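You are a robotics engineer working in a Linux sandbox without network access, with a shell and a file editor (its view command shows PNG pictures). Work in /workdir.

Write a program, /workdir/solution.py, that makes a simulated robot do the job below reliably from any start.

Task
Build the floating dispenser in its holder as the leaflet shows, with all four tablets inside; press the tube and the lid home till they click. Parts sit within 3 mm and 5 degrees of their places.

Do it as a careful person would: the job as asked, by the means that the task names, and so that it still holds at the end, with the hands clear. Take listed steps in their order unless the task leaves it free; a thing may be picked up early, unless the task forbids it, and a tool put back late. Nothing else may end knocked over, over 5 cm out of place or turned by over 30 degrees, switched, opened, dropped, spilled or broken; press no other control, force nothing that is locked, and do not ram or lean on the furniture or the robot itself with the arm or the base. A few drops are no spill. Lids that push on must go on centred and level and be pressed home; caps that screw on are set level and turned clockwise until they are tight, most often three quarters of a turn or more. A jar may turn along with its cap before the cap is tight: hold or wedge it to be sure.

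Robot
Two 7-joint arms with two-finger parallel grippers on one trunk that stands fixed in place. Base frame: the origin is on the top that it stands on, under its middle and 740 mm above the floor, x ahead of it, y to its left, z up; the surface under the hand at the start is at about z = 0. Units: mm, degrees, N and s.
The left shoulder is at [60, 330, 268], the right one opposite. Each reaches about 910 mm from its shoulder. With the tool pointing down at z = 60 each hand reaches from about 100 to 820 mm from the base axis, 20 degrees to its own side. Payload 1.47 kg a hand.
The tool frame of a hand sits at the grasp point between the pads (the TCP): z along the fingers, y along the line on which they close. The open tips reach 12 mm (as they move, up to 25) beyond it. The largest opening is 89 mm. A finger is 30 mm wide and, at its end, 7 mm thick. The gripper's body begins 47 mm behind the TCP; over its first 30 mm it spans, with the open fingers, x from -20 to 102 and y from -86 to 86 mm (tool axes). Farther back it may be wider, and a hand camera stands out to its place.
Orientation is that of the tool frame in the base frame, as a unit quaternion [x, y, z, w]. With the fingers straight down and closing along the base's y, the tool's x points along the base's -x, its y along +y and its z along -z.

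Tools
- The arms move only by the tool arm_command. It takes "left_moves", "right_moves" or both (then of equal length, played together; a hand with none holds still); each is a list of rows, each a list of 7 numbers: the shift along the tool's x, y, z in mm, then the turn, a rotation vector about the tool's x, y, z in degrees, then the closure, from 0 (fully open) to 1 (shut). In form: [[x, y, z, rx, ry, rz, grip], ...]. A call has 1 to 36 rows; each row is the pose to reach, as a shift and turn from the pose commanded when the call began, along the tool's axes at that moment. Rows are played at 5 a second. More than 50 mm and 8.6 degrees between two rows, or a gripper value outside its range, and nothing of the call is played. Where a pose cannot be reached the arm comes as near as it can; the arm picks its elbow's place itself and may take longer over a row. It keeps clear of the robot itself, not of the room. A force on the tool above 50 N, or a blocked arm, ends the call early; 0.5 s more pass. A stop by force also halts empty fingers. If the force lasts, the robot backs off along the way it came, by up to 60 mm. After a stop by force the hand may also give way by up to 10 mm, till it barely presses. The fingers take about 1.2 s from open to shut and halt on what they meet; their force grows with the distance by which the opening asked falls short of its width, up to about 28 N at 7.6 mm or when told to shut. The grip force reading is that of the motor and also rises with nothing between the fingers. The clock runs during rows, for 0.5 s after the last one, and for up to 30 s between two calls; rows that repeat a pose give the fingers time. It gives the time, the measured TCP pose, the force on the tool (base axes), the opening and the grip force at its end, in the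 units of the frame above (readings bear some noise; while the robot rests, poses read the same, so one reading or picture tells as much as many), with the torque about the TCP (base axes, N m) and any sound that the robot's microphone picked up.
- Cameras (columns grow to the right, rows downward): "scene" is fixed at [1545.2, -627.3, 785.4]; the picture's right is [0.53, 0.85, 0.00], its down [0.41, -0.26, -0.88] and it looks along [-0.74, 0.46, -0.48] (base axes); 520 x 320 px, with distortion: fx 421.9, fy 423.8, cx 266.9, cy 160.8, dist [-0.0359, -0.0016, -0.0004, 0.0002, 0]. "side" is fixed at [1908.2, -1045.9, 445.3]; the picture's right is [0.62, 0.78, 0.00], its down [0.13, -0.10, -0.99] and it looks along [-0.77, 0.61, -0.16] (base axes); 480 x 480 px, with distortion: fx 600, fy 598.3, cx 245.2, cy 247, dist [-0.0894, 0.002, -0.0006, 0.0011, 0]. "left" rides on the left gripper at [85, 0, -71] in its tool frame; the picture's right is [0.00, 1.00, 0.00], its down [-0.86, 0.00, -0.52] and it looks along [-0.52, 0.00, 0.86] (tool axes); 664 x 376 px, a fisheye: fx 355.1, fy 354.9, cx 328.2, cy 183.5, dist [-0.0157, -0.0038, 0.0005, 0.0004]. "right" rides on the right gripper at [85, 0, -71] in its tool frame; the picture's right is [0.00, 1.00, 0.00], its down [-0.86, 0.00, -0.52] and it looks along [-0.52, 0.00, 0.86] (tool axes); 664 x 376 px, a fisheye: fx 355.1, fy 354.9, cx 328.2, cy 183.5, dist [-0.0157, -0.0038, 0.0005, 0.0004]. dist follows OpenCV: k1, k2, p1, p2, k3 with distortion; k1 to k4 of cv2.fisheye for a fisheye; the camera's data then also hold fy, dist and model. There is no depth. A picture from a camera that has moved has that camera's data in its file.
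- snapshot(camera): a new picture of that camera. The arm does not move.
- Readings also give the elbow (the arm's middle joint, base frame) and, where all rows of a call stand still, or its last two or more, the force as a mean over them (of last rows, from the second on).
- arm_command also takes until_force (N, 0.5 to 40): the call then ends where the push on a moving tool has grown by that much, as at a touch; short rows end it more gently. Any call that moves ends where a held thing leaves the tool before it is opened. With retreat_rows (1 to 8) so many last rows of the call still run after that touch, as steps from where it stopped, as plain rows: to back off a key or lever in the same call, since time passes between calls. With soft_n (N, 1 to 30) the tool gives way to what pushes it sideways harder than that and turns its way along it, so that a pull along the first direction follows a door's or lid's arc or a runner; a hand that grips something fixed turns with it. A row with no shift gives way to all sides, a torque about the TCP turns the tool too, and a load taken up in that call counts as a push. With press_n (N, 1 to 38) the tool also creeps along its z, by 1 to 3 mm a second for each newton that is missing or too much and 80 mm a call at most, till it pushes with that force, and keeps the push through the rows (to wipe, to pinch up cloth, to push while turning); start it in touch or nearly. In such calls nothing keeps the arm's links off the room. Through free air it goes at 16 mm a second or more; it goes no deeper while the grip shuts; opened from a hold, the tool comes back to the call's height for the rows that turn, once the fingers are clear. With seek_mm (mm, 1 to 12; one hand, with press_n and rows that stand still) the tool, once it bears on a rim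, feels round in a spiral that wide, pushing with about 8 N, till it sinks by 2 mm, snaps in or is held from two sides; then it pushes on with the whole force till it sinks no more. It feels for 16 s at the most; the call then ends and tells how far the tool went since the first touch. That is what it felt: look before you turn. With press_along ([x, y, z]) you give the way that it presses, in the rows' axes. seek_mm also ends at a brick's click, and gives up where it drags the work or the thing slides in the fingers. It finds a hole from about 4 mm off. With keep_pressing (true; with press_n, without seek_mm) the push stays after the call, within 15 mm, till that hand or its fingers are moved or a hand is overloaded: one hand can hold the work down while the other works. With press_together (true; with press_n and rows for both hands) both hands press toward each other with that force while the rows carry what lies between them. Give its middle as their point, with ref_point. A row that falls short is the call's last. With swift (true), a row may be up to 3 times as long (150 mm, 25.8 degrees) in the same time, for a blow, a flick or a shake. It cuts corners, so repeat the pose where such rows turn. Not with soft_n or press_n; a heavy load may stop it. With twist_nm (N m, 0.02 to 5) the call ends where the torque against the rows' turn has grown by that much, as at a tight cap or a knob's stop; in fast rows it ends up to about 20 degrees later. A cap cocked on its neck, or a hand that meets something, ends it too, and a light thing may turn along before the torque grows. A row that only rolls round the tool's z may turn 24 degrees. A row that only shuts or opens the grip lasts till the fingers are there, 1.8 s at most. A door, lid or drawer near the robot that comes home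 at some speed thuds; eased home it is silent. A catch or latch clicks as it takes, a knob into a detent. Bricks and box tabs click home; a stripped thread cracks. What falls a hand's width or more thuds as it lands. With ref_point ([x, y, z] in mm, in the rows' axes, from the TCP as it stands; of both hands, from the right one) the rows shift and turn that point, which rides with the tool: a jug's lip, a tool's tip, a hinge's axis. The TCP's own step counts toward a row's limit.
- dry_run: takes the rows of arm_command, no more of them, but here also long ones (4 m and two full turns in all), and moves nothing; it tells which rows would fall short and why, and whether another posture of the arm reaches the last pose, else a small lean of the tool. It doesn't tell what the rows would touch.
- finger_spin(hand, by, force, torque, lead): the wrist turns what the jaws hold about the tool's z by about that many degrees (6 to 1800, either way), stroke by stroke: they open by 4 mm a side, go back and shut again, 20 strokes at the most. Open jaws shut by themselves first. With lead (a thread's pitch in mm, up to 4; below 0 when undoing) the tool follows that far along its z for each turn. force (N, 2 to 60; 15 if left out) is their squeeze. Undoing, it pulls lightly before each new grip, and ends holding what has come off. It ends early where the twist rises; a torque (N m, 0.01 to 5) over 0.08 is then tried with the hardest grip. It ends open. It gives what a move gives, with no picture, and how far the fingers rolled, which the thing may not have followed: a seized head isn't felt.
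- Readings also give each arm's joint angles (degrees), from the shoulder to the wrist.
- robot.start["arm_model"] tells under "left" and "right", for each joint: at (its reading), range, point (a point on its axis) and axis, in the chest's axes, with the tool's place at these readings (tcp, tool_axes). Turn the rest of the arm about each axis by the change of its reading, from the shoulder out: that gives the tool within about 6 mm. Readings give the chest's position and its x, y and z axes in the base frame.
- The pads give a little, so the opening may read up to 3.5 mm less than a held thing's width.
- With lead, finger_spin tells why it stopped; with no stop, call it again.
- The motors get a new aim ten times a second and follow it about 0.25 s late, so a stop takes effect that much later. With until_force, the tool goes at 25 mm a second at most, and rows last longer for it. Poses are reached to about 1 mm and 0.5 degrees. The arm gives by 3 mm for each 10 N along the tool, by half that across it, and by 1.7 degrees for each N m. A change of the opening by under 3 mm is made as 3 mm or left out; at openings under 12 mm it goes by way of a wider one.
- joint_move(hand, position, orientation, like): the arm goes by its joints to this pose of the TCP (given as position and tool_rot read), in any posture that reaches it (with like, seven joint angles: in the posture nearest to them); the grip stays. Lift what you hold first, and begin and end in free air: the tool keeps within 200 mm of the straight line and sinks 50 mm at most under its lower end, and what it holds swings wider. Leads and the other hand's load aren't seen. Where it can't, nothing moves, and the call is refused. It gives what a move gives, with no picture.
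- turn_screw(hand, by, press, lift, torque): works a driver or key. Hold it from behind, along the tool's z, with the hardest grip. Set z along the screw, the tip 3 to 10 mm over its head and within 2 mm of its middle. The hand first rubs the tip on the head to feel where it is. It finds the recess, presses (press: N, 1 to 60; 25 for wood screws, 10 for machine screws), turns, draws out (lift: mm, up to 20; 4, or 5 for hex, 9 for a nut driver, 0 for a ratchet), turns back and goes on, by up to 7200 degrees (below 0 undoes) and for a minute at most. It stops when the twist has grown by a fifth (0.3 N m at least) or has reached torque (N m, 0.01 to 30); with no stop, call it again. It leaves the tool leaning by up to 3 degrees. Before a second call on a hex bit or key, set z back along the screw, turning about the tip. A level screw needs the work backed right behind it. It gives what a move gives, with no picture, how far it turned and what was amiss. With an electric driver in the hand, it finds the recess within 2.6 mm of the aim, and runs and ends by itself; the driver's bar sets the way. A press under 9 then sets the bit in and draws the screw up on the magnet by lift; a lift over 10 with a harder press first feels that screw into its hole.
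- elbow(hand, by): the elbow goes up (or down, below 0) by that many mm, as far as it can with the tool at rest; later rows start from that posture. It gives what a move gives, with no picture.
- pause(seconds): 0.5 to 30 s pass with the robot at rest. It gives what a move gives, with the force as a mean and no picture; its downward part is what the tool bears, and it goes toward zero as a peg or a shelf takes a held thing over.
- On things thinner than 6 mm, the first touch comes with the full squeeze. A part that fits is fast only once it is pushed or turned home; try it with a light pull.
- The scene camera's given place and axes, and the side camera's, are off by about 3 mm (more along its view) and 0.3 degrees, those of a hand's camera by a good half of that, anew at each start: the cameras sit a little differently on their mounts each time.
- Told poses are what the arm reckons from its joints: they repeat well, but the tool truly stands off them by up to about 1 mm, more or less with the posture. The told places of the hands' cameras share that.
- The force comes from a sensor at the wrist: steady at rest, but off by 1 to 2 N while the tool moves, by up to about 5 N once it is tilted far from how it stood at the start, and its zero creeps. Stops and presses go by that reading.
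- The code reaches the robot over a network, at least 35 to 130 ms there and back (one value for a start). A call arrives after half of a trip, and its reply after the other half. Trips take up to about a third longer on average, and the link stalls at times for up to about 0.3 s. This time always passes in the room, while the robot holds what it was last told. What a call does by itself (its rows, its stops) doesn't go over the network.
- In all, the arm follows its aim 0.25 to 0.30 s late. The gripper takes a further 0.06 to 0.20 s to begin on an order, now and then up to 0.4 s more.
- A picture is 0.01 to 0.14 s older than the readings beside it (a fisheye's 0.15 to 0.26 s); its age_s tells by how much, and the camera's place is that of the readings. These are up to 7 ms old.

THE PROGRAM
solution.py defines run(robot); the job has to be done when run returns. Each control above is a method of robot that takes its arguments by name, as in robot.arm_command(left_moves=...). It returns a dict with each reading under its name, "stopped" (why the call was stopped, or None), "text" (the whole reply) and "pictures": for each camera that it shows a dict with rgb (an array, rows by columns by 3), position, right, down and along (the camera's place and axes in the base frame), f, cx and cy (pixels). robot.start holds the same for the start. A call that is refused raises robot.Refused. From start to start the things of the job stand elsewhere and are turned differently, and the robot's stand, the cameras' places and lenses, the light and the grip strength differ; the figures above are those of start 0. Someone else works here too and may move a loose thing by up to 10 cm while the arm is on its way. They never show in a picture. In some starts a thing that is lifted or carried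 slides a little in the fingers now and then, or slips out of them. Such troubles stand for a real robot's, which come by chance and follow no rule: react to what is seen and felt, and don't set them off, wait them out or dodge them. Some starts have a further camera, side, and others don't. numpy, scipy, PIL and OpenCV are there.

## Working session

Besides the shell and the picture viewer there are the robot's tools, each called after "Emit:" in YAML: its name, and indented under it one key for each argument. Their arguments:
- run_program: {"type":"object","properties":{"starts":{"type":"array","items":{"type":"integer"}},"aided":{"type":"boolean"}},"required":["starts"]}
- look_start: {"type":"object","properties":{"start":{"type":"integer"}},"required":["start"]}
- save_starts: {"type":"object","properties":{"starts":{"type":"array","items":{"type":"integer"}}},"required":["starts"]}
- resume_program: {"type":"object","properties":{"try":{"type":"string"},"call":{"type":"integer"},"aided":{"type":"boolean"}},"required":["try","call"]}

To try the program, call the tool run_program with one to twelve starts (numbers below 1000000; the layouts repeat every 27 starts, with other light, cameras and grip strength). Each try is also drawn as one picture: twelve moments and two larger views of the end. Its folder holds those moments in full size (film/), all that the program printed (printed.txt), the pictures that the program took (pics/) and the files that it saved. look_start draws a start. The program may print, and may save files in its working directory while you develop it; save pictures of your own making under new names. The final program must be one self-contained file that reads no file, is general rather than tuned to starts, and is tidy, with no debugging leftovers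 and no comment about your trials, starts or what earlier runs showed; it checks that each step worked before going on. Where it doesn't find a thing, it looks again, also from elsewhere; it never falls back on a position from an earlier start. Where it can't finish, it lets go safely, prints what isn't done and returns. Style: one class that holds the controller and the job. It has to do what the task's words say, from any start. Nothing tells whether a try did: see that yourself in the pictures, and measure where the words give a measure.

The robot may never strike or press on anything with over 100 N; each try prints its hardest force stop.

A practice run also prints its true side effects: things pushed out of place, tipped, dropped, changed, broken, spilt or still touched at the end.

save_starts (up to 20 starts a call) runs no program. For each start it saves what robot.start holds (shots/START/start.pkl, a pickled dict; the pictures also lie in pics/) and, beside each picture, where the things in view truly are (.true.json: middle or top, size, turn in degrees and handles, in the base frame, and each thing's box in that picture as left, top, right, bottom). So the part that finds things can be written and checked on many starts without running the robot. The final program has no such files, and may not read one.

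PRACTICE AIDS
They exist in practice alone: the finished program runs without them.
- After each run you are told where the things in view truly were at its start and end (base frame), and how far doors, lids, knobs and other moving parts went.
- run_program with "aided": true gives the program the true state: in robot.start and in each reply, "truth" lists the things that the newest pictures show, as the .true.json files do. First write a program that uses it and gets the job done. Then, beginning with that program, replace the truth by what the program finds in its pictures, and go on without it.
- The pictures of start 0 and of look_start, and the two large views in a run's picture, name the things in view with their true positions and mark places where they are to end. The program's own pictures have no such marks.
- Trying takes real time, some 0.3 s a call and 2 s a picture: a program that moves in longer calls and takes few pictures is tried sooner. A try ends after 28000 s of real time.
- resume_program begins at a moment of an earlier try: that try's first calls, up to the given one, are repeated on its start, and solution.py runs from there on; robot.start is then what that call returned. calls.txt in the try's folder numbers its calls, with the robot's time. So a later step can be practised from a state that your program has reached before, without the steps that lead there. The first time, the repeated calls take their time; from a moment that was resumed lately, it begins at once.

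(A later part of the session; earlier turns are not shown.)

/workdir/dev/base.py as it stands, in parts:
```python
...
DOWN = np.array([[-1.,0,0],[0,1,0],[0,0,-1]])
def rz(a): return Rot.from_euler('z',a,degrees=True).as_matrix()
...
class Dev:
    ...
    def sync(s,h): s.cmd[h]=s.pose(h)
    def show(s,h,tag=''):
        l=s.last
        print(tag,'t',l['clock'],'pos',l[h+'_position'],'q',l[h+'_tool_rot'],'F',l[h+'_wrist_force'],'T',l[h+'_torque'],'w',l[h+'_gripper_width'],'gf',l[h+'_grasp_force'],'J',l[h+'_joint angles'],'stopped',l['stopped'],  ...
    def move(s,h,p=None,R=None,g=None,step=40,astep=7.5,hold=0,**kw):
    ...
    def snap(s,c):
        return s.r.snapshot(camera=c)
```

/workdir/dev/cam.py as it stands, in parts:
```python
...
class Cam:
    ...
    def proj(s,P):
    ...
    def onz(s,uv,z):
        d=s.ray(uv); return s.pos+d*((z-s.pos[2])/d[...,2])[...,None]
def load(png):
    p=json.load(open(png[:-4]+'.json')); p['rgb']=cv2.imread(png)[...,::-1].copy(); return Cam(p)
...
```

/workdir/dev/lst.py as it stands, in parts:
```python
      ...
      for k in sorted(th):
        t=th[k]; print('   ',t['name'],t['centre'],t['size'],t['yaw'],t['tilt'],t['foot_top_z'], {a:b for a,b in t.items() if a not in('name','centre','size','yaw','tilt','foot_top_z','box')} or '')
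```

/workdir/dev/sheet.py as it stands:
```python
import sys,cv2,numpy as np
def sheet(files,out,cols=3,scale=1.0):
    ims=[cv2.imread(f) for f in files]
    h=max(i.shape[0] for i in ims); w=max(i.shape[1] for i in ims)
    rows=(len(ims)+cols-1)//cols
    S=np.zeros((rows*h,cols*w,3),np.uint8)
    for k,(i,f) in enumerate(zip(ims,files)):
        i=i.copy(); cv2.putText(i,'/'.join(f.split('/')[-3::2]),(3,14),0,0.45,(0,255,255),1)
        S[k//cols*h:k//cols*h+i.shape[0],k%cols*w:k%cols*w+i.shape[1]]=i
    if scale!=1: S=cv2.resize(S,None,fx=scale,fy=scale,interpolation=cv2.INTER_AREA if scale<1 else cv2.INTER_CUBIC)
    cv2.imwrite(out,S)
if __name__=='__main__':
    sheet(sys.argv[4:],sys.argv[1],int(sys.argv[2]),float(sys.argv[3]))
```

View /workdir/dev/a.png

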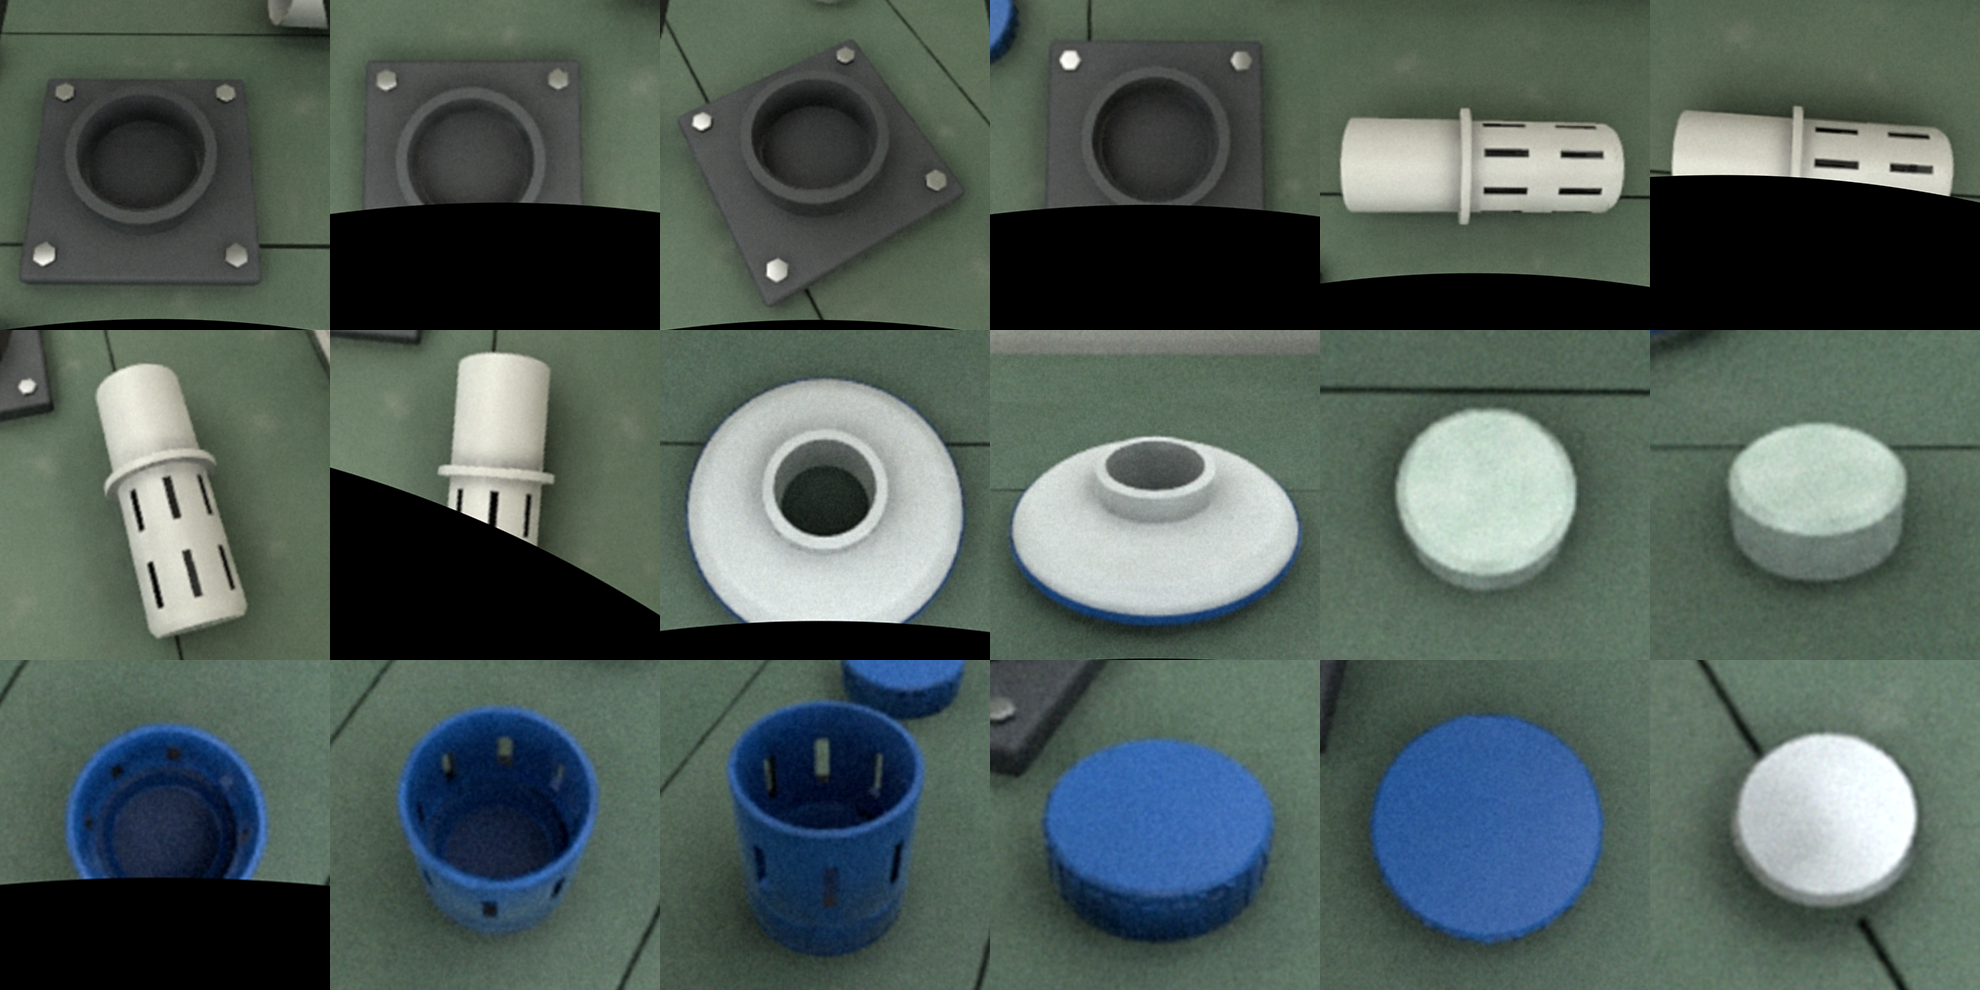

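```bash
cd /workdir; cat > dev/meas.py <<'E'
import sys,glob; sys.path.insert(0,'dev')
from cam import *
from scipy.ndimage import map_coordinates
from scipy.optimize import least_squares
def circ(x,y,z,r,a): return np.stack([x+r*np.cos(a),y+r*np.sin(a),z+0*a],-1)
def edge(c,p,sign=0,w=3,ch=None,a=None):
    if a is None: a=np.linspace(0,2*np.pi,90,endpoint=False)
    u=c.proj(circ(*p,a)); t=c.proj(circ(*p,a+.01))-u; t/=np.linalg.norm(t,axis=1)[:,None]
    n=np.stack([t[:,1],-t[:,0]],1); o=c.proj(circ(*p[:3],p[3]+1,a))-u; n*=np.sign((n*o).sum(1))[:,None]
    g=c.rgb.astype(float)@(np.array(ch) if ch is not None else np.ones(3)/3)
    g=cv2.GaussianBlur(g,(0,0),.6)
    s=np.arange(-w,w+.01,.25); q=u[:,None]+n[:,None]*s[None,:,None]
    pr=np.mean([map_coordinates(g,[q[...,1]+k*t[:,1:2],q[...,0]+k*t[:,0:1]],order=1) for k in(-1,0,1)],0)
    d=np.gradient(pr,axis=1)*4; d=abs(d) if sign==0 else d*sign
    d=cv2.GaussianBlur(d,(5,1),1)
    k=d.argmax(1); ok=(k>0)&(k<len(s)-1)&(d.max(1)>2)&(u[:,1]>4)&(u[:,1]<370)
    return (u+n*s[k][:,None])[ok]
def fit(cams,p,sign=0,ch=None,fix=(),ws=(5,3,2,2)):
    p=np.array(p,float); free=[i for i in range(4) if i not in fix]
    for w in ws:
        E=[edge(c,p,sign,w,ch) for c in cams]
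        def res(v):
            q=p.copy(); q[free]=v
            return np.concatenate([np.hypot(*(c.onz(e,q[2])[:,:2]-q[:2]).T)-q[3] for c,e in zip(cams,E)])
        r=least_squares(res,p[free],loss='soft_l1',f_scale=.2); p[free]=r.x
    print(np.round(p,2),'rms',np.round(np.median(abs(r.fun)),2),[len(e) for e in E]); return p
def ortho(c,x,y,z,half,size=500):
    g=np.linspace(-half,half,size); X,Y=np.meshgrid(g,-g)
    uv=c.proj(np.stack([X+x,Y+y,z+0*X],-1)).astype(np.float32)
    return cv2.remap(c.rgb,uv[...,0],uv[...,1],cv2.INTER_CUBIC)
E
python3 - <<'E'
import sys; sys.path.insert(0,'dev')
from meas import *
fs=sorted(f for f in glob.glob('runs/004_start1/pics/*.png') if '/000' not in f)
C=[load(f) for f in fs]
print('holder inner');p=fit(C[:4],[330,-60,28,27],1,ws=(8,5,3,2,2))
print('holder outer');p=fit(C[:4],[*p[:3],p[3]+5],-1)
print('float'); p=fit(C[8:10],[521,242,38,23],1,ws=(5,3,2,2)); fit(C[8:10],[*p[:3],27],0)
fit(C[8:10],[*p[:3],27],-1)
print('sleeve'); p=fit(C[12:15],[218,137,58,23.5],1,ch=[0,0,1],ws=(4,3,2,2)); fit(C[12:15],[*p[:3],26],-1,ch=[-.3,-.3,1])
print('lid'); p=fit(C[15:17],[230,19,17,26],-1,ch=[0,0,1],ws=(6,3,2,2))
print('tab'); p=fit(C[10:12],[395,154,16,17],-1,ws=(6,3,2,2))
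print('bal'); p=fit(C[17:18],[161,-51,13,17],-1,ws=(6,3,2,2),fix=(2,))
ims=[ortho(C[0],330,-60,8,65),ortho(C[4],435,-187,27,70),ortho(C[12],218,137,16,32),ortho(C[13],218,137,16,32)]
cv2.imwrite('dev/a.png',cv2.convertScaleAbs(np.hstack(ims)[...,::-1],alpha=1.4))
E
```

```text
holder inner
[331.38 -57.09  24.82  28.89] rms 0.39 [17, 4, 16, 10]
holder outer
[330.09 -57.35  27.5   32.73] rms 0.41 [7, 12, 6, 9]
float
[519.69 241.97  37.34  22.75] rms 0.15 [90, 90]
[519.29 242.02  37.27  28.07] rms 0.16 [90, 77]
[519.29 242.03  37.27  28.08] rms 0.16 [90, 74]
sleeve
[216.98 138.03  57.54  23.87] rms 0.24 [61, 83, 88]
[216.82 138.35  57.94  26.18] rms 0.25 [60, 84, 90]
lid
[229.12  19.76  16.04  26.86] rms 0.21 [82, 79]
tab
[394.17 153.64  13.88  18.36] rms 0.13 [89, 90]
bal
[158.91 -50.32  13.    15.7 ] rms 0.01 [90]
```

View /workdir/dev/a.png

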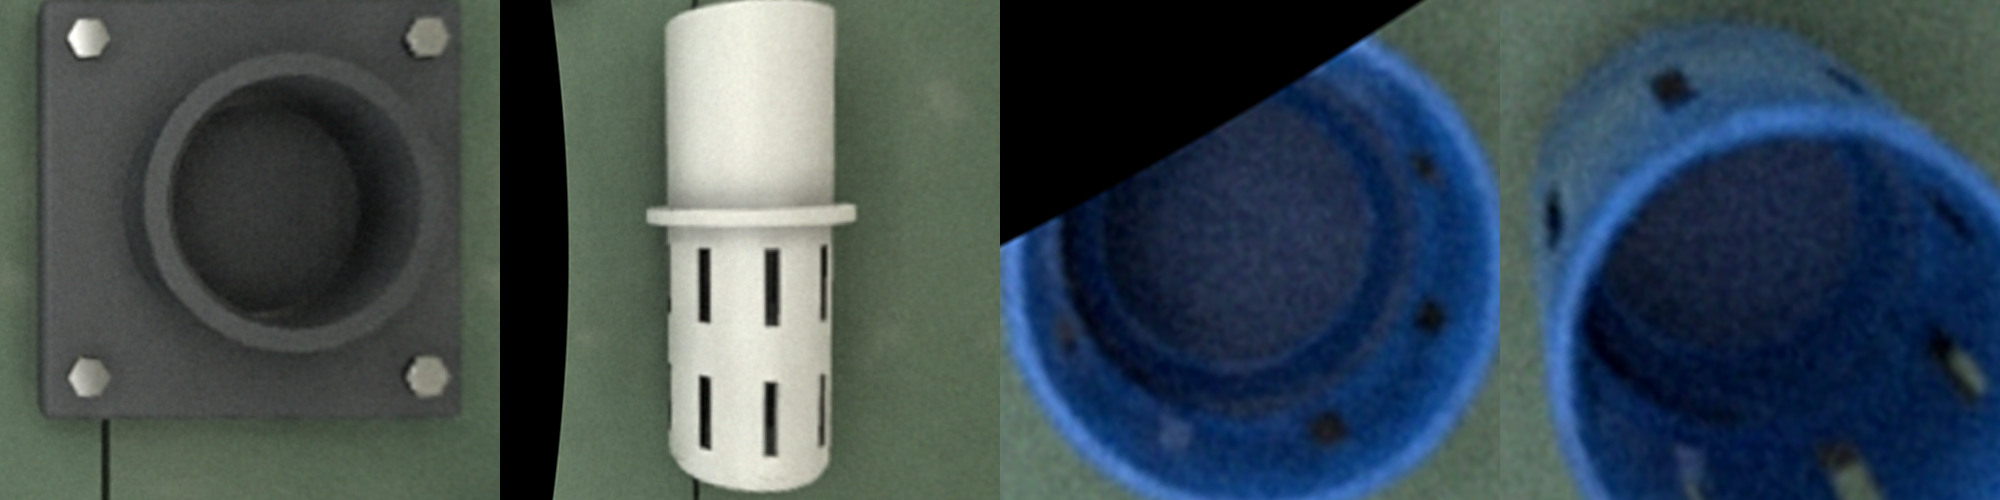

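```bash
cd /workdir; cat > dev/kin.py <<'E'
import numpy as np, pickle
from scipy.spatial.transform import Rotation as Rot
class Arm:
    def __init__(s,m,chest=(0,0,268.)):
        s.at=np.array(m['at']); s.lim=np.array(m['range']); s.pt=np.array(m['point'])+chest
        s.ax=np.array(m['axis']); s.ax/=np.linalg.norm(s.ax,axis=1)[:,None]
        s.tcp=np.array(m['tcp'])+chest; s.R=np.array(m['tool_axes']).T
    def fk(s,q):
        R=np.eye(3); t=np.zeros(3); P=[]; A=[]
        for i in range(7):
            p=R@s.pt[i]+t; a=R@s.ax[i]; P.append(p); A.append(a)
            Q=Rot.from_rotvec(a*np.radians(q[i]-s.at[i])).as_matrix()
            R=Q@R; t=Q@(t-p)+p
        return R@s.tcp+t,R@s.R,np.array(P),np.array(A)
E
python3 - <<'E'
import sys; sys.path.insert(0,'dev')
from kin import *; from cam import *
np.set_printoptions(precision=2,suppress=True)
for s in (1,5):
  st=pickle.load(open(f'shots/{s}/start.pkl','rb'))
  for h in('left','right'):
    a=Arm(st['arm_model'][h]); p,R,P,A=a.fk(np.zeros(7)); print(h,p,R.T.ravel()); print(np.hstack([P,A]))
ims=[]
for s in (0,1,2,3,5,7,9,11):
    c=load(f'shots/{s}/pics/000_side.png'); ims.append(c.rgb[...,::-1]); print(s,c.pos,c.rgb.shape)
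cv2.imwrite('dev/a.png',np.vstack([np.hstack(ims[:4]),np.hstack(ims[4:])]))
E
cat dev/base.py > solution.py; cat >> solution.py <<'E'
def run(robot):
    d=Dev(robot); h='right'
    for g in (0.2,0.4,0.5,0.6,0.8,0.9,1,0):
        d.move(h,g=g); d.show(h,str(g)); d.snap(h)
    print(robot.dry_run(right_moves=[[0,0,100,0,0,0,0]]))
    print(robot.dry_run(right_moves=[[0,0,100,0,0,-90,0]]))
    print(robot.dry_run(right_moves=[[322,-258,280,0,0,0,0]]))
    print(robot.dry_run(right_moves=[[0,300,0,0,0,0,0]]))
    print(robot.dry_run(right_moves=[[350,164,250,0,0,0,0]]))
    q=Rot.from_matrix(rz(-90)@DOWN).as_quat()
    r=robot.joint_move(hand=h,position=[400,-250,250],orientation=list(q),like=[10,-10,0,130,0,50,-80]); print(r['text']); d.last=r; d.sync(h)
    d.snap('scene'); d.snap('side')
    d.move(h,[400,-150,250]); d.show(h)
    d.move(h,[400,-50,150]); d.show(h)
    d.move(h,[400,-250,250]); d.show(h)
    r=robot.elbow(hand=h,by=-50); d.last=r; d.show(h); print(r['text'][-300:])
E
```

```text
left [ -41.13  330.13 1150.38] [-1.  0. -0. -0. -1.  0. -0.  0.  1.]
[[  60.    330.    268.      0.      0.     -1.  ]
 [  60.    330.    268.     -0.      1.      0.  ]
 [  60.04  329.99  561.04    0.     -0.     -1.  ]
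 [ 112.47  330.04  561.01   -0.      1.     -0.  ]
 [  34.87  330.07  903.53   -0.     -0.     -1.  ]
 [  34.87  330.07  903.53   -0.      1.     -0.  ]
 [ -41.1   330.07 1000.58    0.     -0.     -1.  ]]
right [ -41.17 -330.1  1150.37] [-1. -0.  0.  0. -1.  0.  0.  0.  1.]
[[  60.   -330.    268.      0.      0.      1.  ]
 [  60.   -330.    268.     -0.      1.      0.  ]
 [  60.   -330.04  561.03   -0.     -0.      1.  ]
 [ 112.44 -330.    561.02   -0.      1.     -0.  ]
 [  34.91 -329.94  903.53    0.      0.      1.  ]
 [  34.91 -329.94  903.53   -0.      1.     -0.  ]
 [ -41.11 -330.08 1000.57    0.      0.      1.  ]]
left [ -40.87  329.99 1150.32] [-1. -0. -0.  0. -1. -0. -0. -0.  1.]
[[  60.    330.    268.      0.      0.     -1.  ]
 [  60.    330.    268.     -0.      1.      0.  ]
 [  59.98  329.98  561.03    0.      0.     -1.  ]
 [ 112.56  330.01  561.06   -0.      1.      0.  ]
 [  35.07  329.98  903.53    0.      0.     -1.  ]
 [  35.07  329.98  903.53   -0.      1.      0.  ]
 [ -40.87  329.98 1000.52    0.      0.     -1.  ]]
right [ -40.88 -330.05 1150.23] [-1.  0.  0. -0. -1.  0.  0.  0.  1.]
[[  60.   -330.    268.      0.      0.      1.  ]
 [  60.   -330.    268.      0.      1.      0.  ]
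 [  60.   -329.99  560.99    0.      0.      1.  ]
 [ 112.51 -329.96  560.97    0.      1.      0.  ]
 [  35.02 -330.03  903.41    0.      0.      1.  ]
 [  35.02 -330.03  903.41    0.      1.      0.  ]
 [ -40.96 -330.01 1000.43    0.      0.      1.  ]]
0 [ 1908.2 -1045.9   445.3] (480, 480, 3)
1 [ -63.9  -29.  1017.5] (480, 480, 3)
2 [-87.9 -27.2 990.8] (480, 480, 3)
3 [602.  901.2 439. ] (480, 480, 3)
5 [1509.8  870.5  406.9] (480, 480, 3)
7 [1331.9 -356.3  328.7] (480, 480, 3)
9 [1234.5 -562.1  388.7] (480, 480, 3)
11 [   7.2 -821.1  394.7] (480, 480, 3)
```

Emit:
run_program:
  starts: [1]

```text
start 1: the program ran to its end; ended at 22 s after 28 calls; force stops 0; side effects: none; picture: runs/005_start1/film.png
truly, at the start (base frame, mm): flow sleeve middle [218.0, 137.0, 29.0], turned 70.0 degrees; ballast weight middle [161.0, -51.0, 7.0], turned -75.0 degrees; biofilm tablet middle [395.0, 154.0, 8.0], turned 99.0 degrees; biofilm tablet middle [257.0, -175.0, 8.0], turned 176.0 degrees; biofilm tablet middle [200.0, -272.0, 8.0], turned -127.0 degrees; biofilm tablet middle [400.0, 57.0, 8.0], turned -58.0 degrees; float middle [521.0, 242.0, 19.0], turned 170.0 degrees; tablet tube middle [435.0, -187.0, 27.0], turned -89.0 degrees; dispenser lid middle [230.0, 19.0, 9.0], turned -20.0 degrees; leaflet middle [654.0, -173.0, 133.0], turned -91.0 degrees
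truly, at the end (base frame, mm): flow sleeve middle [218.0, 137.0, 29.0], turned 70.0 degrees; ballast weight middle [161.0, -51.0, 7.0], turned -75.0 degrees; biofilm tablet middle [395.0, 154.0, 8.0], turned 99.0 degrees; biofilm tablet middle [257.0, -175.0, 8.0], turned 176.0 degrees; biofilm tablet middle [200.0, -272.0, 8.0], turned -127.0 degrees; biofilm tablet middle [400.0, 57.0, 8.0], turned -58.0 degrees; float middle [521.0, 242.0, 19.0], turned 170.0 degrees; tablet tube middle [435.0, -187.0, 27.0], turned -89.0 degrees; dispenser lid middle [230.0, 19.0, 9.0], turned -20.0 degrees; leaflet middle [654.0, -173.0, 133.0], turned -91.0 degrees
the arm would meet the other arm; short by 23.0 mm and 0.0 degrees; no clear posture reaches the last pose from here; it does with the tool turned by [11.0, 11.0, 0.0] degrees about the base axes)', 'pictures': {}}
{'stopped': None, 'text': "right hand would fall short: row 1 (row 1: the arm would meet the robot's body; short by 42.0 mm and 0.0 degrees; no clear posture reaches the last pose from here; it does with the tool turned by [-21.0, 21.0, 0.0] degrees about the base axes)", 'right hand would fall short': "row 1 (row 1: the arm would meet the robot's body; short by 42.0 mm and 0.0 degrees; no clear posture reaches the last pose from here; it does with the tool turned by [-21.0, 21.0, 0.0] degrees about the base axes)", 'pictures': {}}
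clock: 13.8
left_position: [421.5, 191.0, 286.2]
left_tool_rot: [-0.001, 1.0, 0.0, 0.0]
left_wrist_force: [0.1, -0.1, 0.0]
left_torque: [0.01, 0.01, 0.01]
left_gripper_width: 88.9
left_grasp_force: 0.1
left_joint angles: [38.6, -18.3, -15.4, 125.2, -5.0, 72.6, -154.4]
left_elbow: [34.0, 367.8, 562.0]
right_position: [399.8, -250.4, 249.5]
right_tool_rot: [0.71, 0.705, 0.001, -0.001]
right_wrist_force: [-0.2, -0.1, 0.2]
right_torque: [0.0, -0.03, 0.0]
right_gripper_width: 88.9
right_grasp_force: 0.0
right_joint angles: [17.2, -24.4, -3.6, 137.0, -1.5, 67.4, -75.1]
right_elbow: [-8.9, -355.2, 556.0]
chest position: [0.2, 0.1, 267.9]
chest axes: [[1.0, 0.0, 0.0], [0.0, 1.0, 0.0], [0.0, 0.0, 1.0]]
 t 16.0 pos [399.5, -150.7, 250.1] q [0.708, 0.706, 0.001, -0.001] F [-0.3, -0.2, -0.1] T [0.02, -0.04, 0.0] w 88.9 gf 0.0 J [22.4, -17.4, 4.9, 131.0, 1.7, 66.3, -63.5] stopped None {}
 t 17.4 pos [398.0, -50.5, 149.6] q [0.708, 0.706, -0.001, 0.0] F [-0.4, -0.1, -0.5] T [0.02, -0.06, 0.0] w 88.9 gf 0.0 J [26.9, 0.1, 12.6, 130.5, 0.0, 49.5, -50.3] stopped None {}
 t 20.0 pos [400.0, -248.9, 250.7] q [0.708, 0.706, 0.001, -0.001] F [-0.1, -0.2, -0.2] T [0.03, -0.02, -0.01] w 88.9 gf 0.1 J [16.5, -24.3, -2.8, 136.7, -1.2, 67.6, -75.4] stopped None {}
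 t 21.8 pos [400.1, -248.9, 250.4] q [0.708, 0.707, 0.001, -0.001] F [-0.5, -0.4, 0.1] T [0.07, -0.09, 0.0] w 88.9 gf 0.1 J [77.2, -42.6, -50.7, 134.7, -32.3, 77.6, -46.9] stopped None {}
-0.4, 0.1]
right_torque: [0.07, -0.09, 0.0]
right_gripper_width: 88.9
right_grasp_force: 0.1
right_joint angles: [77.2, -42.6, -50.7, 134.7, -32.3, 77.6, -46.9]
right_elbow: [61.1, -507.9, 505.9]
chest position: [0.2, 0.1, 267.9]
chest axes: [[1.0, 0.0001, 0.0], [-0.0001, 1.0, 0.0], [0.0, 0.0, 1.0]]
```

View /workdir/dev/a.png

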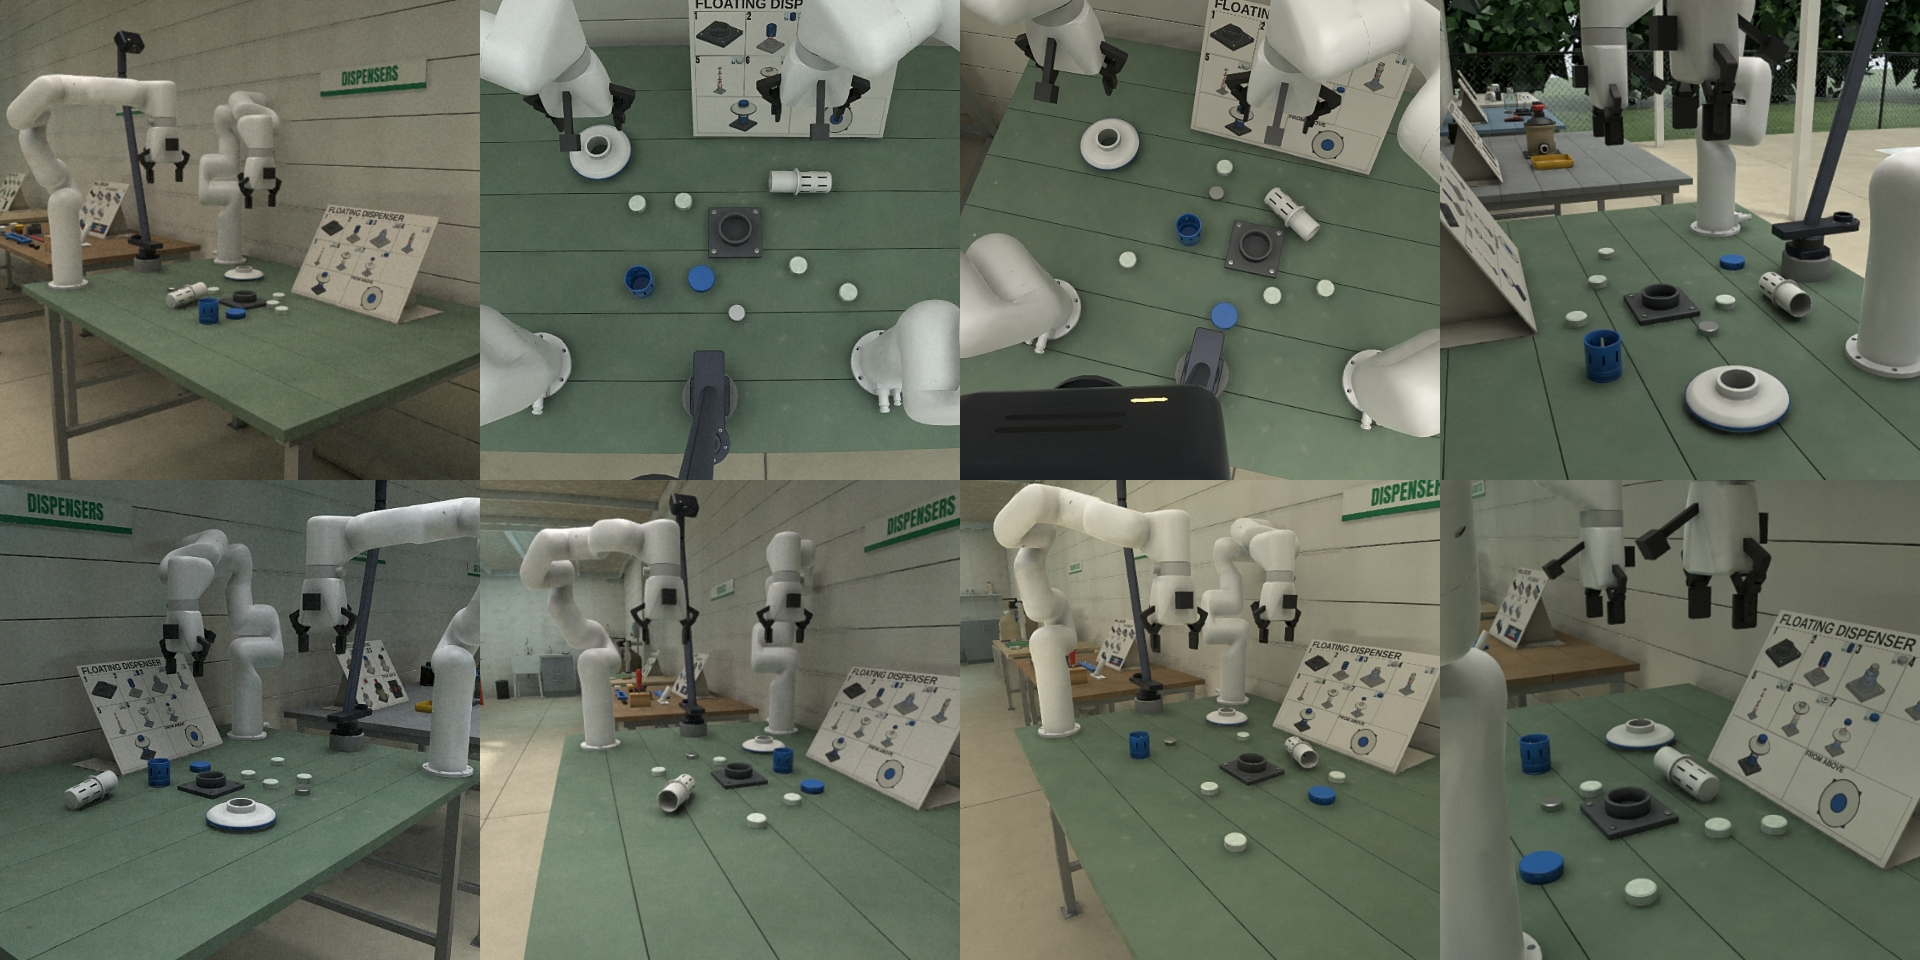

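```bash
cd /workdir; sed -n 1,8p runs/005_start1/printed.txt | sed -E 's/pos.* w /w /; s/ J .*//'; sed -n 9,12p runs/005_start1/printed.txt | cut -c1-330; ls runs/005_start1/pics/*.png | xargs -n1 basename | tr '\n' ' '
python3 - <<'E'
import sys,glob; sys.path.insert(0,'dev')
from cam import *
fs=sorted(f for f in glob.glob('runs/005_start1/pics/*right.png') if '/000' not in f)
ims=[cv2.imread(f)[150:,100:564] for f in [fs[i] for i in (1,3,6,7)]]
cv2.imwrite('dev/a.png',cv2.convertScaleAbs(np.hstack(ims),alpha=1.8))
E
```

```text
0.2 t 1.2 w 70.7 gf 0.0
0.4 t 2.5 w 52.8 gf 0.2
0.5 t 3.7 w 44.8 gf 0.0
0.6 t 5.0 w 36.1 gf 0.0
0.8 t 6.3 w 17.9 gf 0.1
0.9 t 7.4 w 8.0 gf 0.2
1 t 8.9 w 0.0 gf 21.2
0 t 11.1 w 88.9 gf 0.0
{'stopped': None, 'text': 'every row is in reach', 'every row is in reach': '', 'pictures': {}}
{'stopped': None, 'text': 'right hand would fall short: row 1 (row 1: joint 2, 7 at its end (1 is at the shoulder); short by 13.0 mm and 11.0 degrees; another posture of the arm reaches the last pose)', 'right hand would fall short': 'row 1 (row 1: joint 2, 7 at its end (1 is at the shoulder); short by 13.0 mm and 11.0 degrees; 
{'stopped': None, 'text': "right hand would fall short: row 1 (row 1: the arm would meet the robot's body; short by 195.0 mm and 0.0 degrees; no clear posture reaches the last pose from here)", 'right hand would fall short': "row 1 (row 1: the arm would meet the robot's body; short by 195.0 mm and 0.0 degrees; no clear posture r
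{'stopped': None, 'text': 'right hand would fall short: row 1 (row 1: the arm would meet the other arm; short by 23.0 mm and 0.0 degrees; no clear posture reaches the last pose from here; it does with the tool turned by [11.0, 11.0, 0.0] degrees about the base axes)', 'right hand would fall short': 'row 1 (row 1: the arm would m
000_left.png 000_right.png 000_scene.png 000_side.png 002_right.png 004_right.png 006_right.png 008_right.png 011_right.png 013_right.png 015_right.png 018_right.png 025_scene.png 026_side.png 
```

View /workdir/dev/a.png

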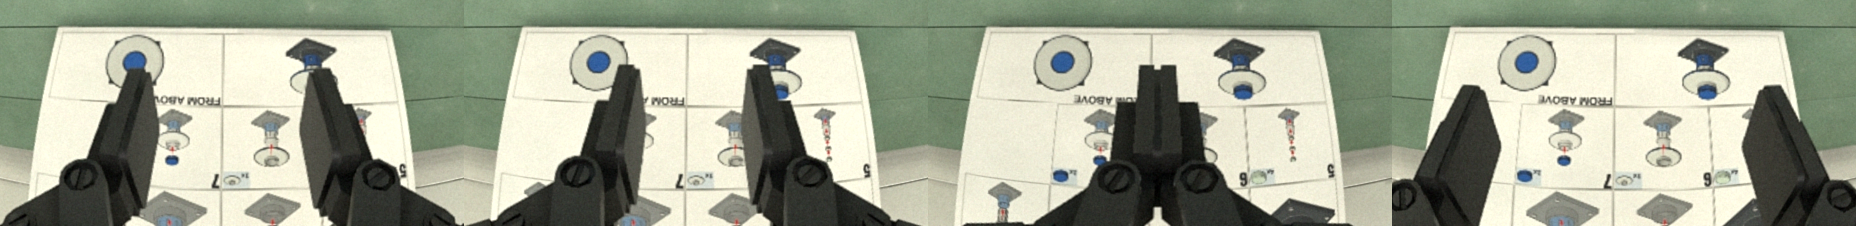

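```bash
cd /workdir; cat > dev/base.py <<'E'
import numpy as np, time, pickle, os
from scipy.spatial.transform import Rotation as Rot

DOWN = np.array([[-1.,0,0],[0,1,0],[0,0,-1]])
def rz(a): return Rot.from_euler('z',a,degrees=True).as_matrix()
def ry(a): return Rot.from_euler('y',a,degrees=True).as_matrix()
def rx(a): return Rot.from_euler('x',a,degrees=True).as_matrix()
CAM=np.array([85.,0,-71])
def tip(w): return np.sqrt(55**2-(w/2-9)**2)-30
KNOWN=('clock','left','right','chest')
class Dev:
    def __init__(s, robot):
        s.r=robot; s.last=robot.start; s.grip={}
        for h in ('left','right'):
            s.grip[h]=1. if s.last[h+'_grasp_force']>5 else max(0,round(1-s.last[h+'_gripper_width']/89,2))
    def pose(s,h):
        return np.array(s.last[h+'_position'],float), Rot.from_quat(s.last[h+'_tool_rot']).as_matrix()
    def show(s,h,tag=''):
        l=s.last
        ex=[x for x in l['text'].split('\n') if not x.startswith(KNOWN)]
        print(tag,'t',l['clock'],'p',l[h+'_position'],'F',l[h+'_wrist_force'],'w',l[h+'_gripper_width'],'gf',l[h+'_grasp_force'],ex or '')
    def move(s,h,p=None,R=None,g=None,step=40,astep=7.5,hold=0,**kw):
        p0,R0=s.pose(h)
        p=p0 if p is None else np.array(p,float); R=R0 if R is None else R
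        if g is not None: s.grip[h]=g
        d=R0.T@(p-p0); w=Rot.from_matrix(R0.T@R).as_rotvec(degrees=True)
        n=max(1,int(np.ceil(max(np.linalg.norm(d)/step,np.linalg.norm(w)/astep))))
        assert n+hold<=36,n
        rows=[[*map(float,d*k/n),*map(float,w*k/n),s.grip[h]] for k in range(1,n+1)]
        rows+=[rows[-1]]*hold
        s.last=s.r.arm_command(**{h+'_moves':rows},**kw)
        return s.last
    def fine(s,h,p,R,**kw):
        s.move(h,p,R,hold=2,**kw)
        for k in range(3):
            e=s.pose(h)[0]-p
            if np.linalg.norm(e)<.3: break
            s.move(h,p,R,hold=1)
        print('   fine',k,np.round(s.pose(h)[0]-p,1))
    def snap(s,c):
        return s.r.snapshot(camera=c)
    def view(s,h,P,yaw,tilt,dist,off=0):
        R=rz(yaw)@ry(-tilt)@DOWN
        a=np.radians(31.1-off)
        al=R@np.array([-np.sin(a),0,np.cos(a)])
        p=np.array(P)-al*dist-R@CAM
        s.move(h,p,R,hold=2)
        s.snap(h)
    def pick(s,h,xy,yaw,w,ztip,zup=150):
        R=rz(yaw)@DOWN
        z=ztip+tip(w)
        s.move(h,[*xy,max(zup,z+60)],R,g=max(0,1-(w+22)/89))
        s.fine(h,[*xy,z+30],R); s.snap(h)
        s.fine(h,[*xy,z],R,step=15)
        s.move(h,g=1,hold=2); s.show(h,'grip'); s.snap(h)
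        s.move(h,[*xy,zup],R,step=25,hold=2); s.show(h,'lift'); s.snap(h)
E
cat dev/base.py > solution.py; cat >> solution.py <<'E'
H=np.array([330.1,-57.3])
def run(robot):
    d=Dev(robot)
    d.move('right',[400,-330,300])
    h='left'; R=rz(-70)@DOWN
    d.pick(h,[218,137],-70,52,38)
    d.move(h,[*H,130],R); d.fine(h,[*H,100],R); d.snap(h)
    d.move(h,[*H,55],R,step=5,until_force=6); d.show(h,'sleeve down'); d.snap(h)
    d.move(h,g=1-66/89,hold=2); d.show(h,'open'); 
    d.move(h,[*H,150],R,step=20)
    d.view(h,[*H,60],-70,0,170,20)
    d.move(h,[350,300,280],rz(-30)@DOWN)
    h='right'; R=rz(-40)@DOWN
    d.move(h,[250,-100,200],R)
    d.view(h,[*H,60],0,0,170,20)
    d.move(h,[200,-60,180],R)
    d.pick(h,[161,-51],-40,34,4)
    d.move(h,[*H,130],R); d.fine(h,[*H,105],R); d.snap(h)
    d.move(h,[*H,70],R,step=4,until_force=3); d.show(h,'ballast down'); d.snap(h)
    d.move(h,d.pose(h)[0]+[0,0,1.5],R,hold=1)
    d.move(h,g=1-42/89,hold=3); d.show(h,'open'); 
    d.move(h,[*H,150],R,step=20)
    d.view(h,[*H,60],0,-15,150,16)
E
```

```text
(no output)
```

Emit:
run_program:
  starts: [1]

```text
start 1: the program ran to its end; ended at 61 s after 53 calls; force stops 0; side effects: none; picture: runs/006_start1/film.png
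truly, at the start (base frame, mm): flow sleeve middle [218.0, 137.0, 29.0], turned 70.0 degrees; ballast weight middle [161.0, -51.0, 7.0], turned -75.0 degrees; biofilm tablet middle [395.0, 154.0, 8.0], turned 99.0 degrees; biofilm tablet middle [257.0, -175.0, 8.0], turned 176.0 degrees; biofilm tablet middle [200.0, -272.0, 8.0], turned -127.0 degrees; biofilm tablet middle [400.0, 57.0, 8.0], turned -58.0 degrees; float middle [521.0, 242.0, 19.0], turned 170.0 degrees; tablet tube middle [435.0, -187.0, 27.0], turned -89.0 degrees; dispenser lid middle [230.0, 19.0, 9.0], turned -20.0 degrees; leaflet middle [654.0, -173.0, 133.0], turned -91.0 degrees
truly, at the end (base frame, mm): flow sleeve middle [330.0, -40.0, 51.0], turned 63.0 degrees; ballast weight middle [380.0, -215.0, 7.0], turned -109.0 degrees; biofilm tablet middle [395.0, 154.0, 8.0], turned 99.0 degrees; biofilm tablet middle [257.0, -175.0, 8.0], turned 176.0 degrees; biofilm tablet middle [200.0, -272.0, 8.0], turned -127.0 degrees; biofilm tablet middle [400.0, 57.0, 8.0], turned -58.0 degrees; float middle [521.0, 242.0, 19.0], turned 170.0 degrees; tablet tube middle [435.0, -187.0, 27.0], turned -89.0 degrees; dispenser lid middle [230.0, 19.0, 9.0], turned -20.0 degrees; leaflet middle [654.0, -173.0, 133.0], turned -91.0 degrees
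   fine 1 [0.  0.  0.2]
   fine 2 [ 0.1 -0.2 -0.1]
grip t 12.2 p [218.2, 136.9, 60.3] F [0.1, 0.1, 0.5] w 51.7 gf 26.5 
lift t 14.1 p [217.7, 137.8, 150.4] F [0.1, -0.1, 0.3] w 51.7 gf 26.8 
   fine 2 [ 0.5  0.2 -0.2]
sleeve down t 21.7 p [329.7, -58.0, 94.4] F [-0.5, 0.1, 1.4] w 51.7 gf 26.1 ["stopped in row 3 (left hand): the force on the tool changed by as much as was asked; the commanded pose now lies on the row's line, as far along as the tool got"]
open t 23.4 p [330.0, -57.6, 94.3] F [-0.4, -0.3, 0.6] w 65.7 gf 0.1 
   fine 2 [ 0.4 -0.8 -0.6]
   fine 0 [0.2 0.1 0.1]
grip t 44.3 p [161.1, -51.0, 28.6] F [0.0, -0.4, 0.2] w 33.1 gf 27.1 
lift t 46.4 p [160.8, -51.2, 150.1] F [0.1, -0.3, -0.8] w 33.1 gf 27.1 
   fine 2 [3.6 2.1 4.9]
ballast down t 54.3 p [334.4, -54.7, 110.8] F [0.2, -1.2, 3.6] w 33.4 gf 27.1 ["stopped in row 2 (right hand): the force on the tool changed by as much as was asked; the commanded pose now lies on the row's line, as far along as the tool got"]
open t 57.8 p [334.9, -55.5, 111.0] F [-0.5, -0.5, -0.1] w 41.4 gf 0.0
```

```bash
cd /workdir; python3 dev/sheet.py dev/a.png 3 1 $(ls runs/006_start1/pics/*.png | grep -v /000_ | sed -n '3,7p;11p')
```

```text
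(no output)
```

View /workdir/dev/a.png

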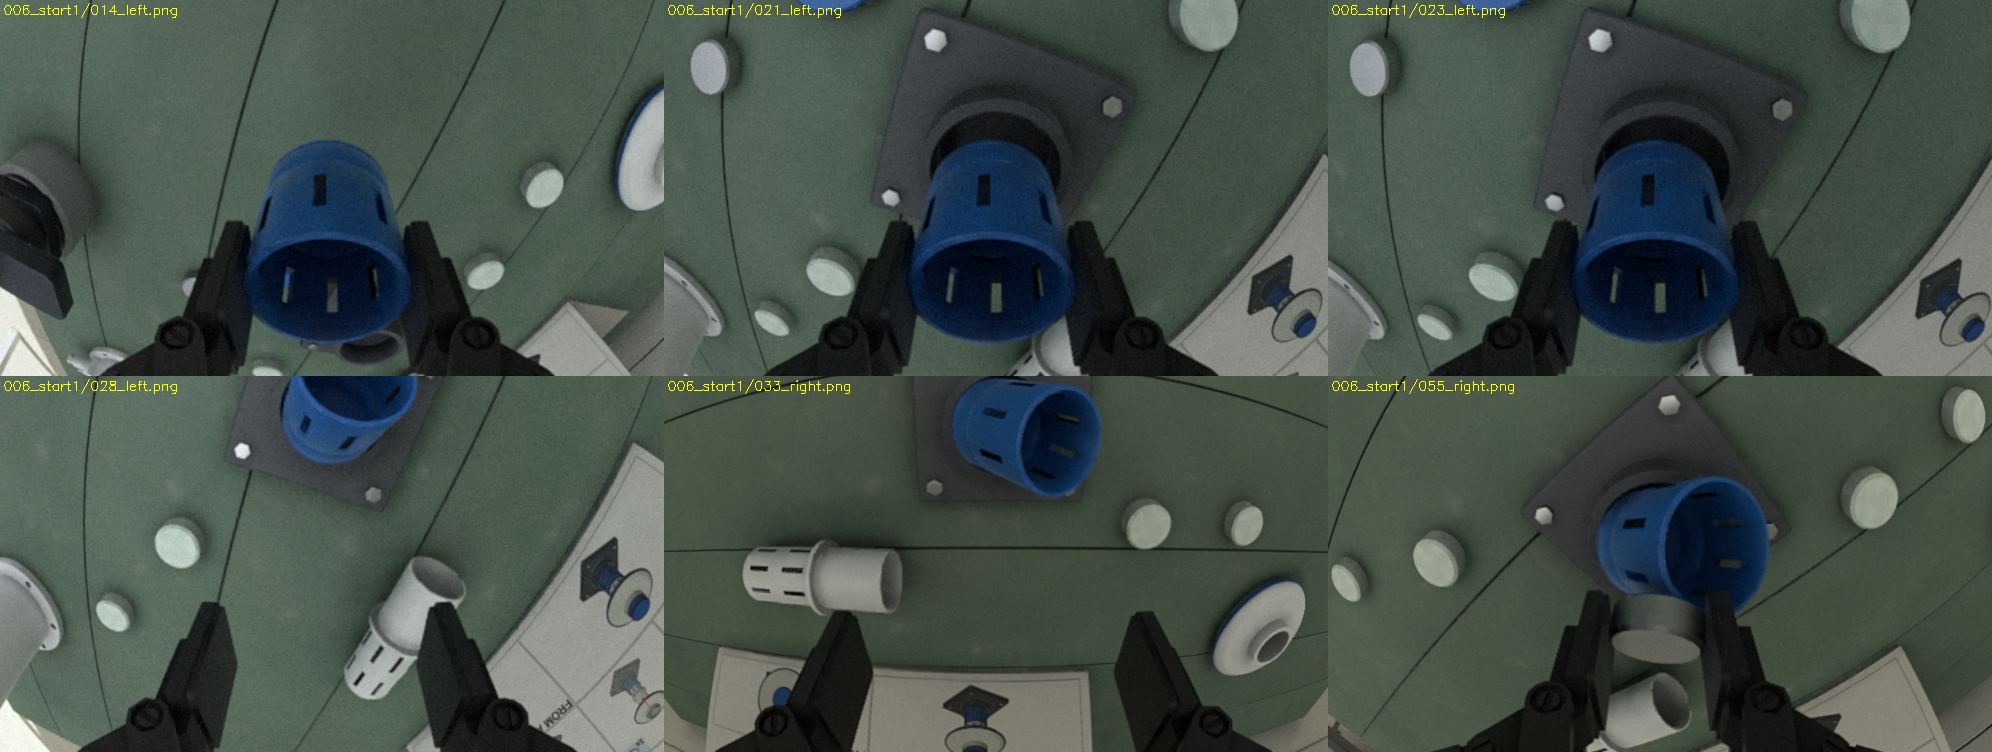

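```bash
cd /workdir; cat > dev/truth.py <<'E'
import json,glob,pickle,numpy as np
def truth(s):
    th={}
    for k in (s,s%27,s%27+27):
        for f in sorted(glob.glob(f'/workdir/shots/{k}/pics/*.true.json')):
            for t in json.load(open(f))['things']:
                th[(t['name'],tuple(t['centre']))]=t
    return list(th.values())
def start(s): return pickle.load(open(f'/workdir/shots/{s}/start.pkl','rb'))
E
python3 - <<'E'
import sys; sys.path.insert(0,'dev')
from cam import *; from truth import *
np.set_printoptions(precision=2,suppress=True,linewidth=200)
D={}
for s in range(40):
    st=start(s)
    for h in ('left','right'):
        c=Cam(st['pictures'][h]); im=cv2.GaussianBlur(c.rgb.astype(np.float32),(0,0),1.5)
        for t in truth(s):
            n=t['name']
            if n in('leaflet','flow sleeve'): continue
            P=np.array(t['centre'],float); P[2]=t['foot_top_z'][1]
            if n=='float': P+=[45,0,-15]
            if n=='tablet tube': P[2]=50
            u=c.proj(P)
            if not(40<u[0]<620 and 25<u[1]<200): continue
            a=np.linspace(0,6.28,30); r={'float':90,'tablet tube':85}.get(n,50)
            v=c.proj(np.array(t['centre'])*[1,1,0]+np.stack([r*np.cos(a),r*np.sin(a),0*a],1)).round().astype(int)
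            v=v[(v[:,1]>=0)&(v[:,1]<376)&(v[:,0]>=0)&(v[:,0]<664)]
            tb=np.median(im[v[:,1],v[:,0]],0); col=im[int(u[1]),int(u[0])]
            f=lambda x:np.array([np.log(x[1]/x[0]),np.log(x[2]/x[1]),np.log(x.mean())])
            D.setdefault('table',[]).append(f(tb)); D.setdefault(n,[]).append(f(col)-f(tb))
for n,v in D.items(): print(n,len(v)); print(np.percentile(v,[0,5,50,95,100],axis=0).T)
# top-down maps
ims=[]
for s in (0,1,5,6,9,10,13,16,17,20,22,26):
    st=start(s); X,Y=np.meshgrid(np.arange(-200,1100,4.),np.arange(750,-750,-4.)); G=np.stack([X,Y,0*X],-1)
    best=np.zeros(X.shape+(3,),np.uint8); sc=np.full(X.shape,-9.)
    for k in (s,s+27):
      if k>=40: continue
      for n,p in start(k)['pictures'].items():
        c=Cam(p); uv=c.proj(G).astype(np.float32); i=cv2.remap(c.rgb,uv[...,0],uv[...,1],cv2.INTER_LINEAR).astype(float)+1
        g=np.where(((G-c.pos)@c.R[2]>0.5*np.linalg.norm(G-c.pos,axis=-1))&(i.sum(-1)>60),np.log(i[...,1]**2/i[...,0]/i[...,2]),-9)
        m=g>sc; best[m]=i[m]-1; sc[m]=g[m]
    px=lambda x,y:(int((x+200)/4),int((750-y)/4))
    for y in(330,-330): cv2.circle(best,px(60,y),15,(255,0,0),1)
    for t in truth(s):
        if t['name']=='leaflet':
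            b=cv2.boxPoints((px(*t['centre'][:2]),(105,193/4),-t['yaw'])); cv2.polylines(best,[b.astype(np.int32)],True,(255,255,0))
    cv2.putText(best,str(s),(5,20),0,.7,(255,255,0),2); ims.append(best[...,::-1])
cv2.imwrite('dev/a.png',np.vstack([np.hstack(ims[:6]),np.hstack(ims[6:])]))
E
```

```text
table 246
[[ 0.03  0.07  0.14  0.19  0.23]
 [-0.38 -0.29 -0.22 -0.15 -0.09]
 [ 3.95  4.18  4.42  4.67  4.83]]
biofilm tablet 142
[[-0.12 -0.11 -0.1  -0.08 -0.06]
 [ 0.08  0.08  0.1   0.11  0.13]
 [ 0.64  0.67  0.71  0.77  0.81]]
float 32
[[-0.18 -0.17 -0.16 -0.14 -0.13]
 [ 0.12  0.13  0.14  0.15  0.17]
 [ 0.66  0.69  0.74  0.79  0.8 ]]
tablet tube 28
[[-0.19 -0.18 -0.16 -0.14 -0.14]
 [ 0.12  0.13  0.14  0.16  0.17]
 [ 0.21  0.28  0.48  0.65  0.67]]
ballast weight 22
[[-0.17 -0.16 -0.16 -0.14 -0.13]
 [ 0.11  0.14  0.15  0.18  0.18]
 [ 0.26  0.33  0.55  0.81  0.87]]
dispenser lid 22
[[0.19 0.24 0.43 0.61 0.69]
 [0.54 0.58 0.66 0.69 0.71]
 [0.02 0.03 0.09 0.17 0.24]]
```

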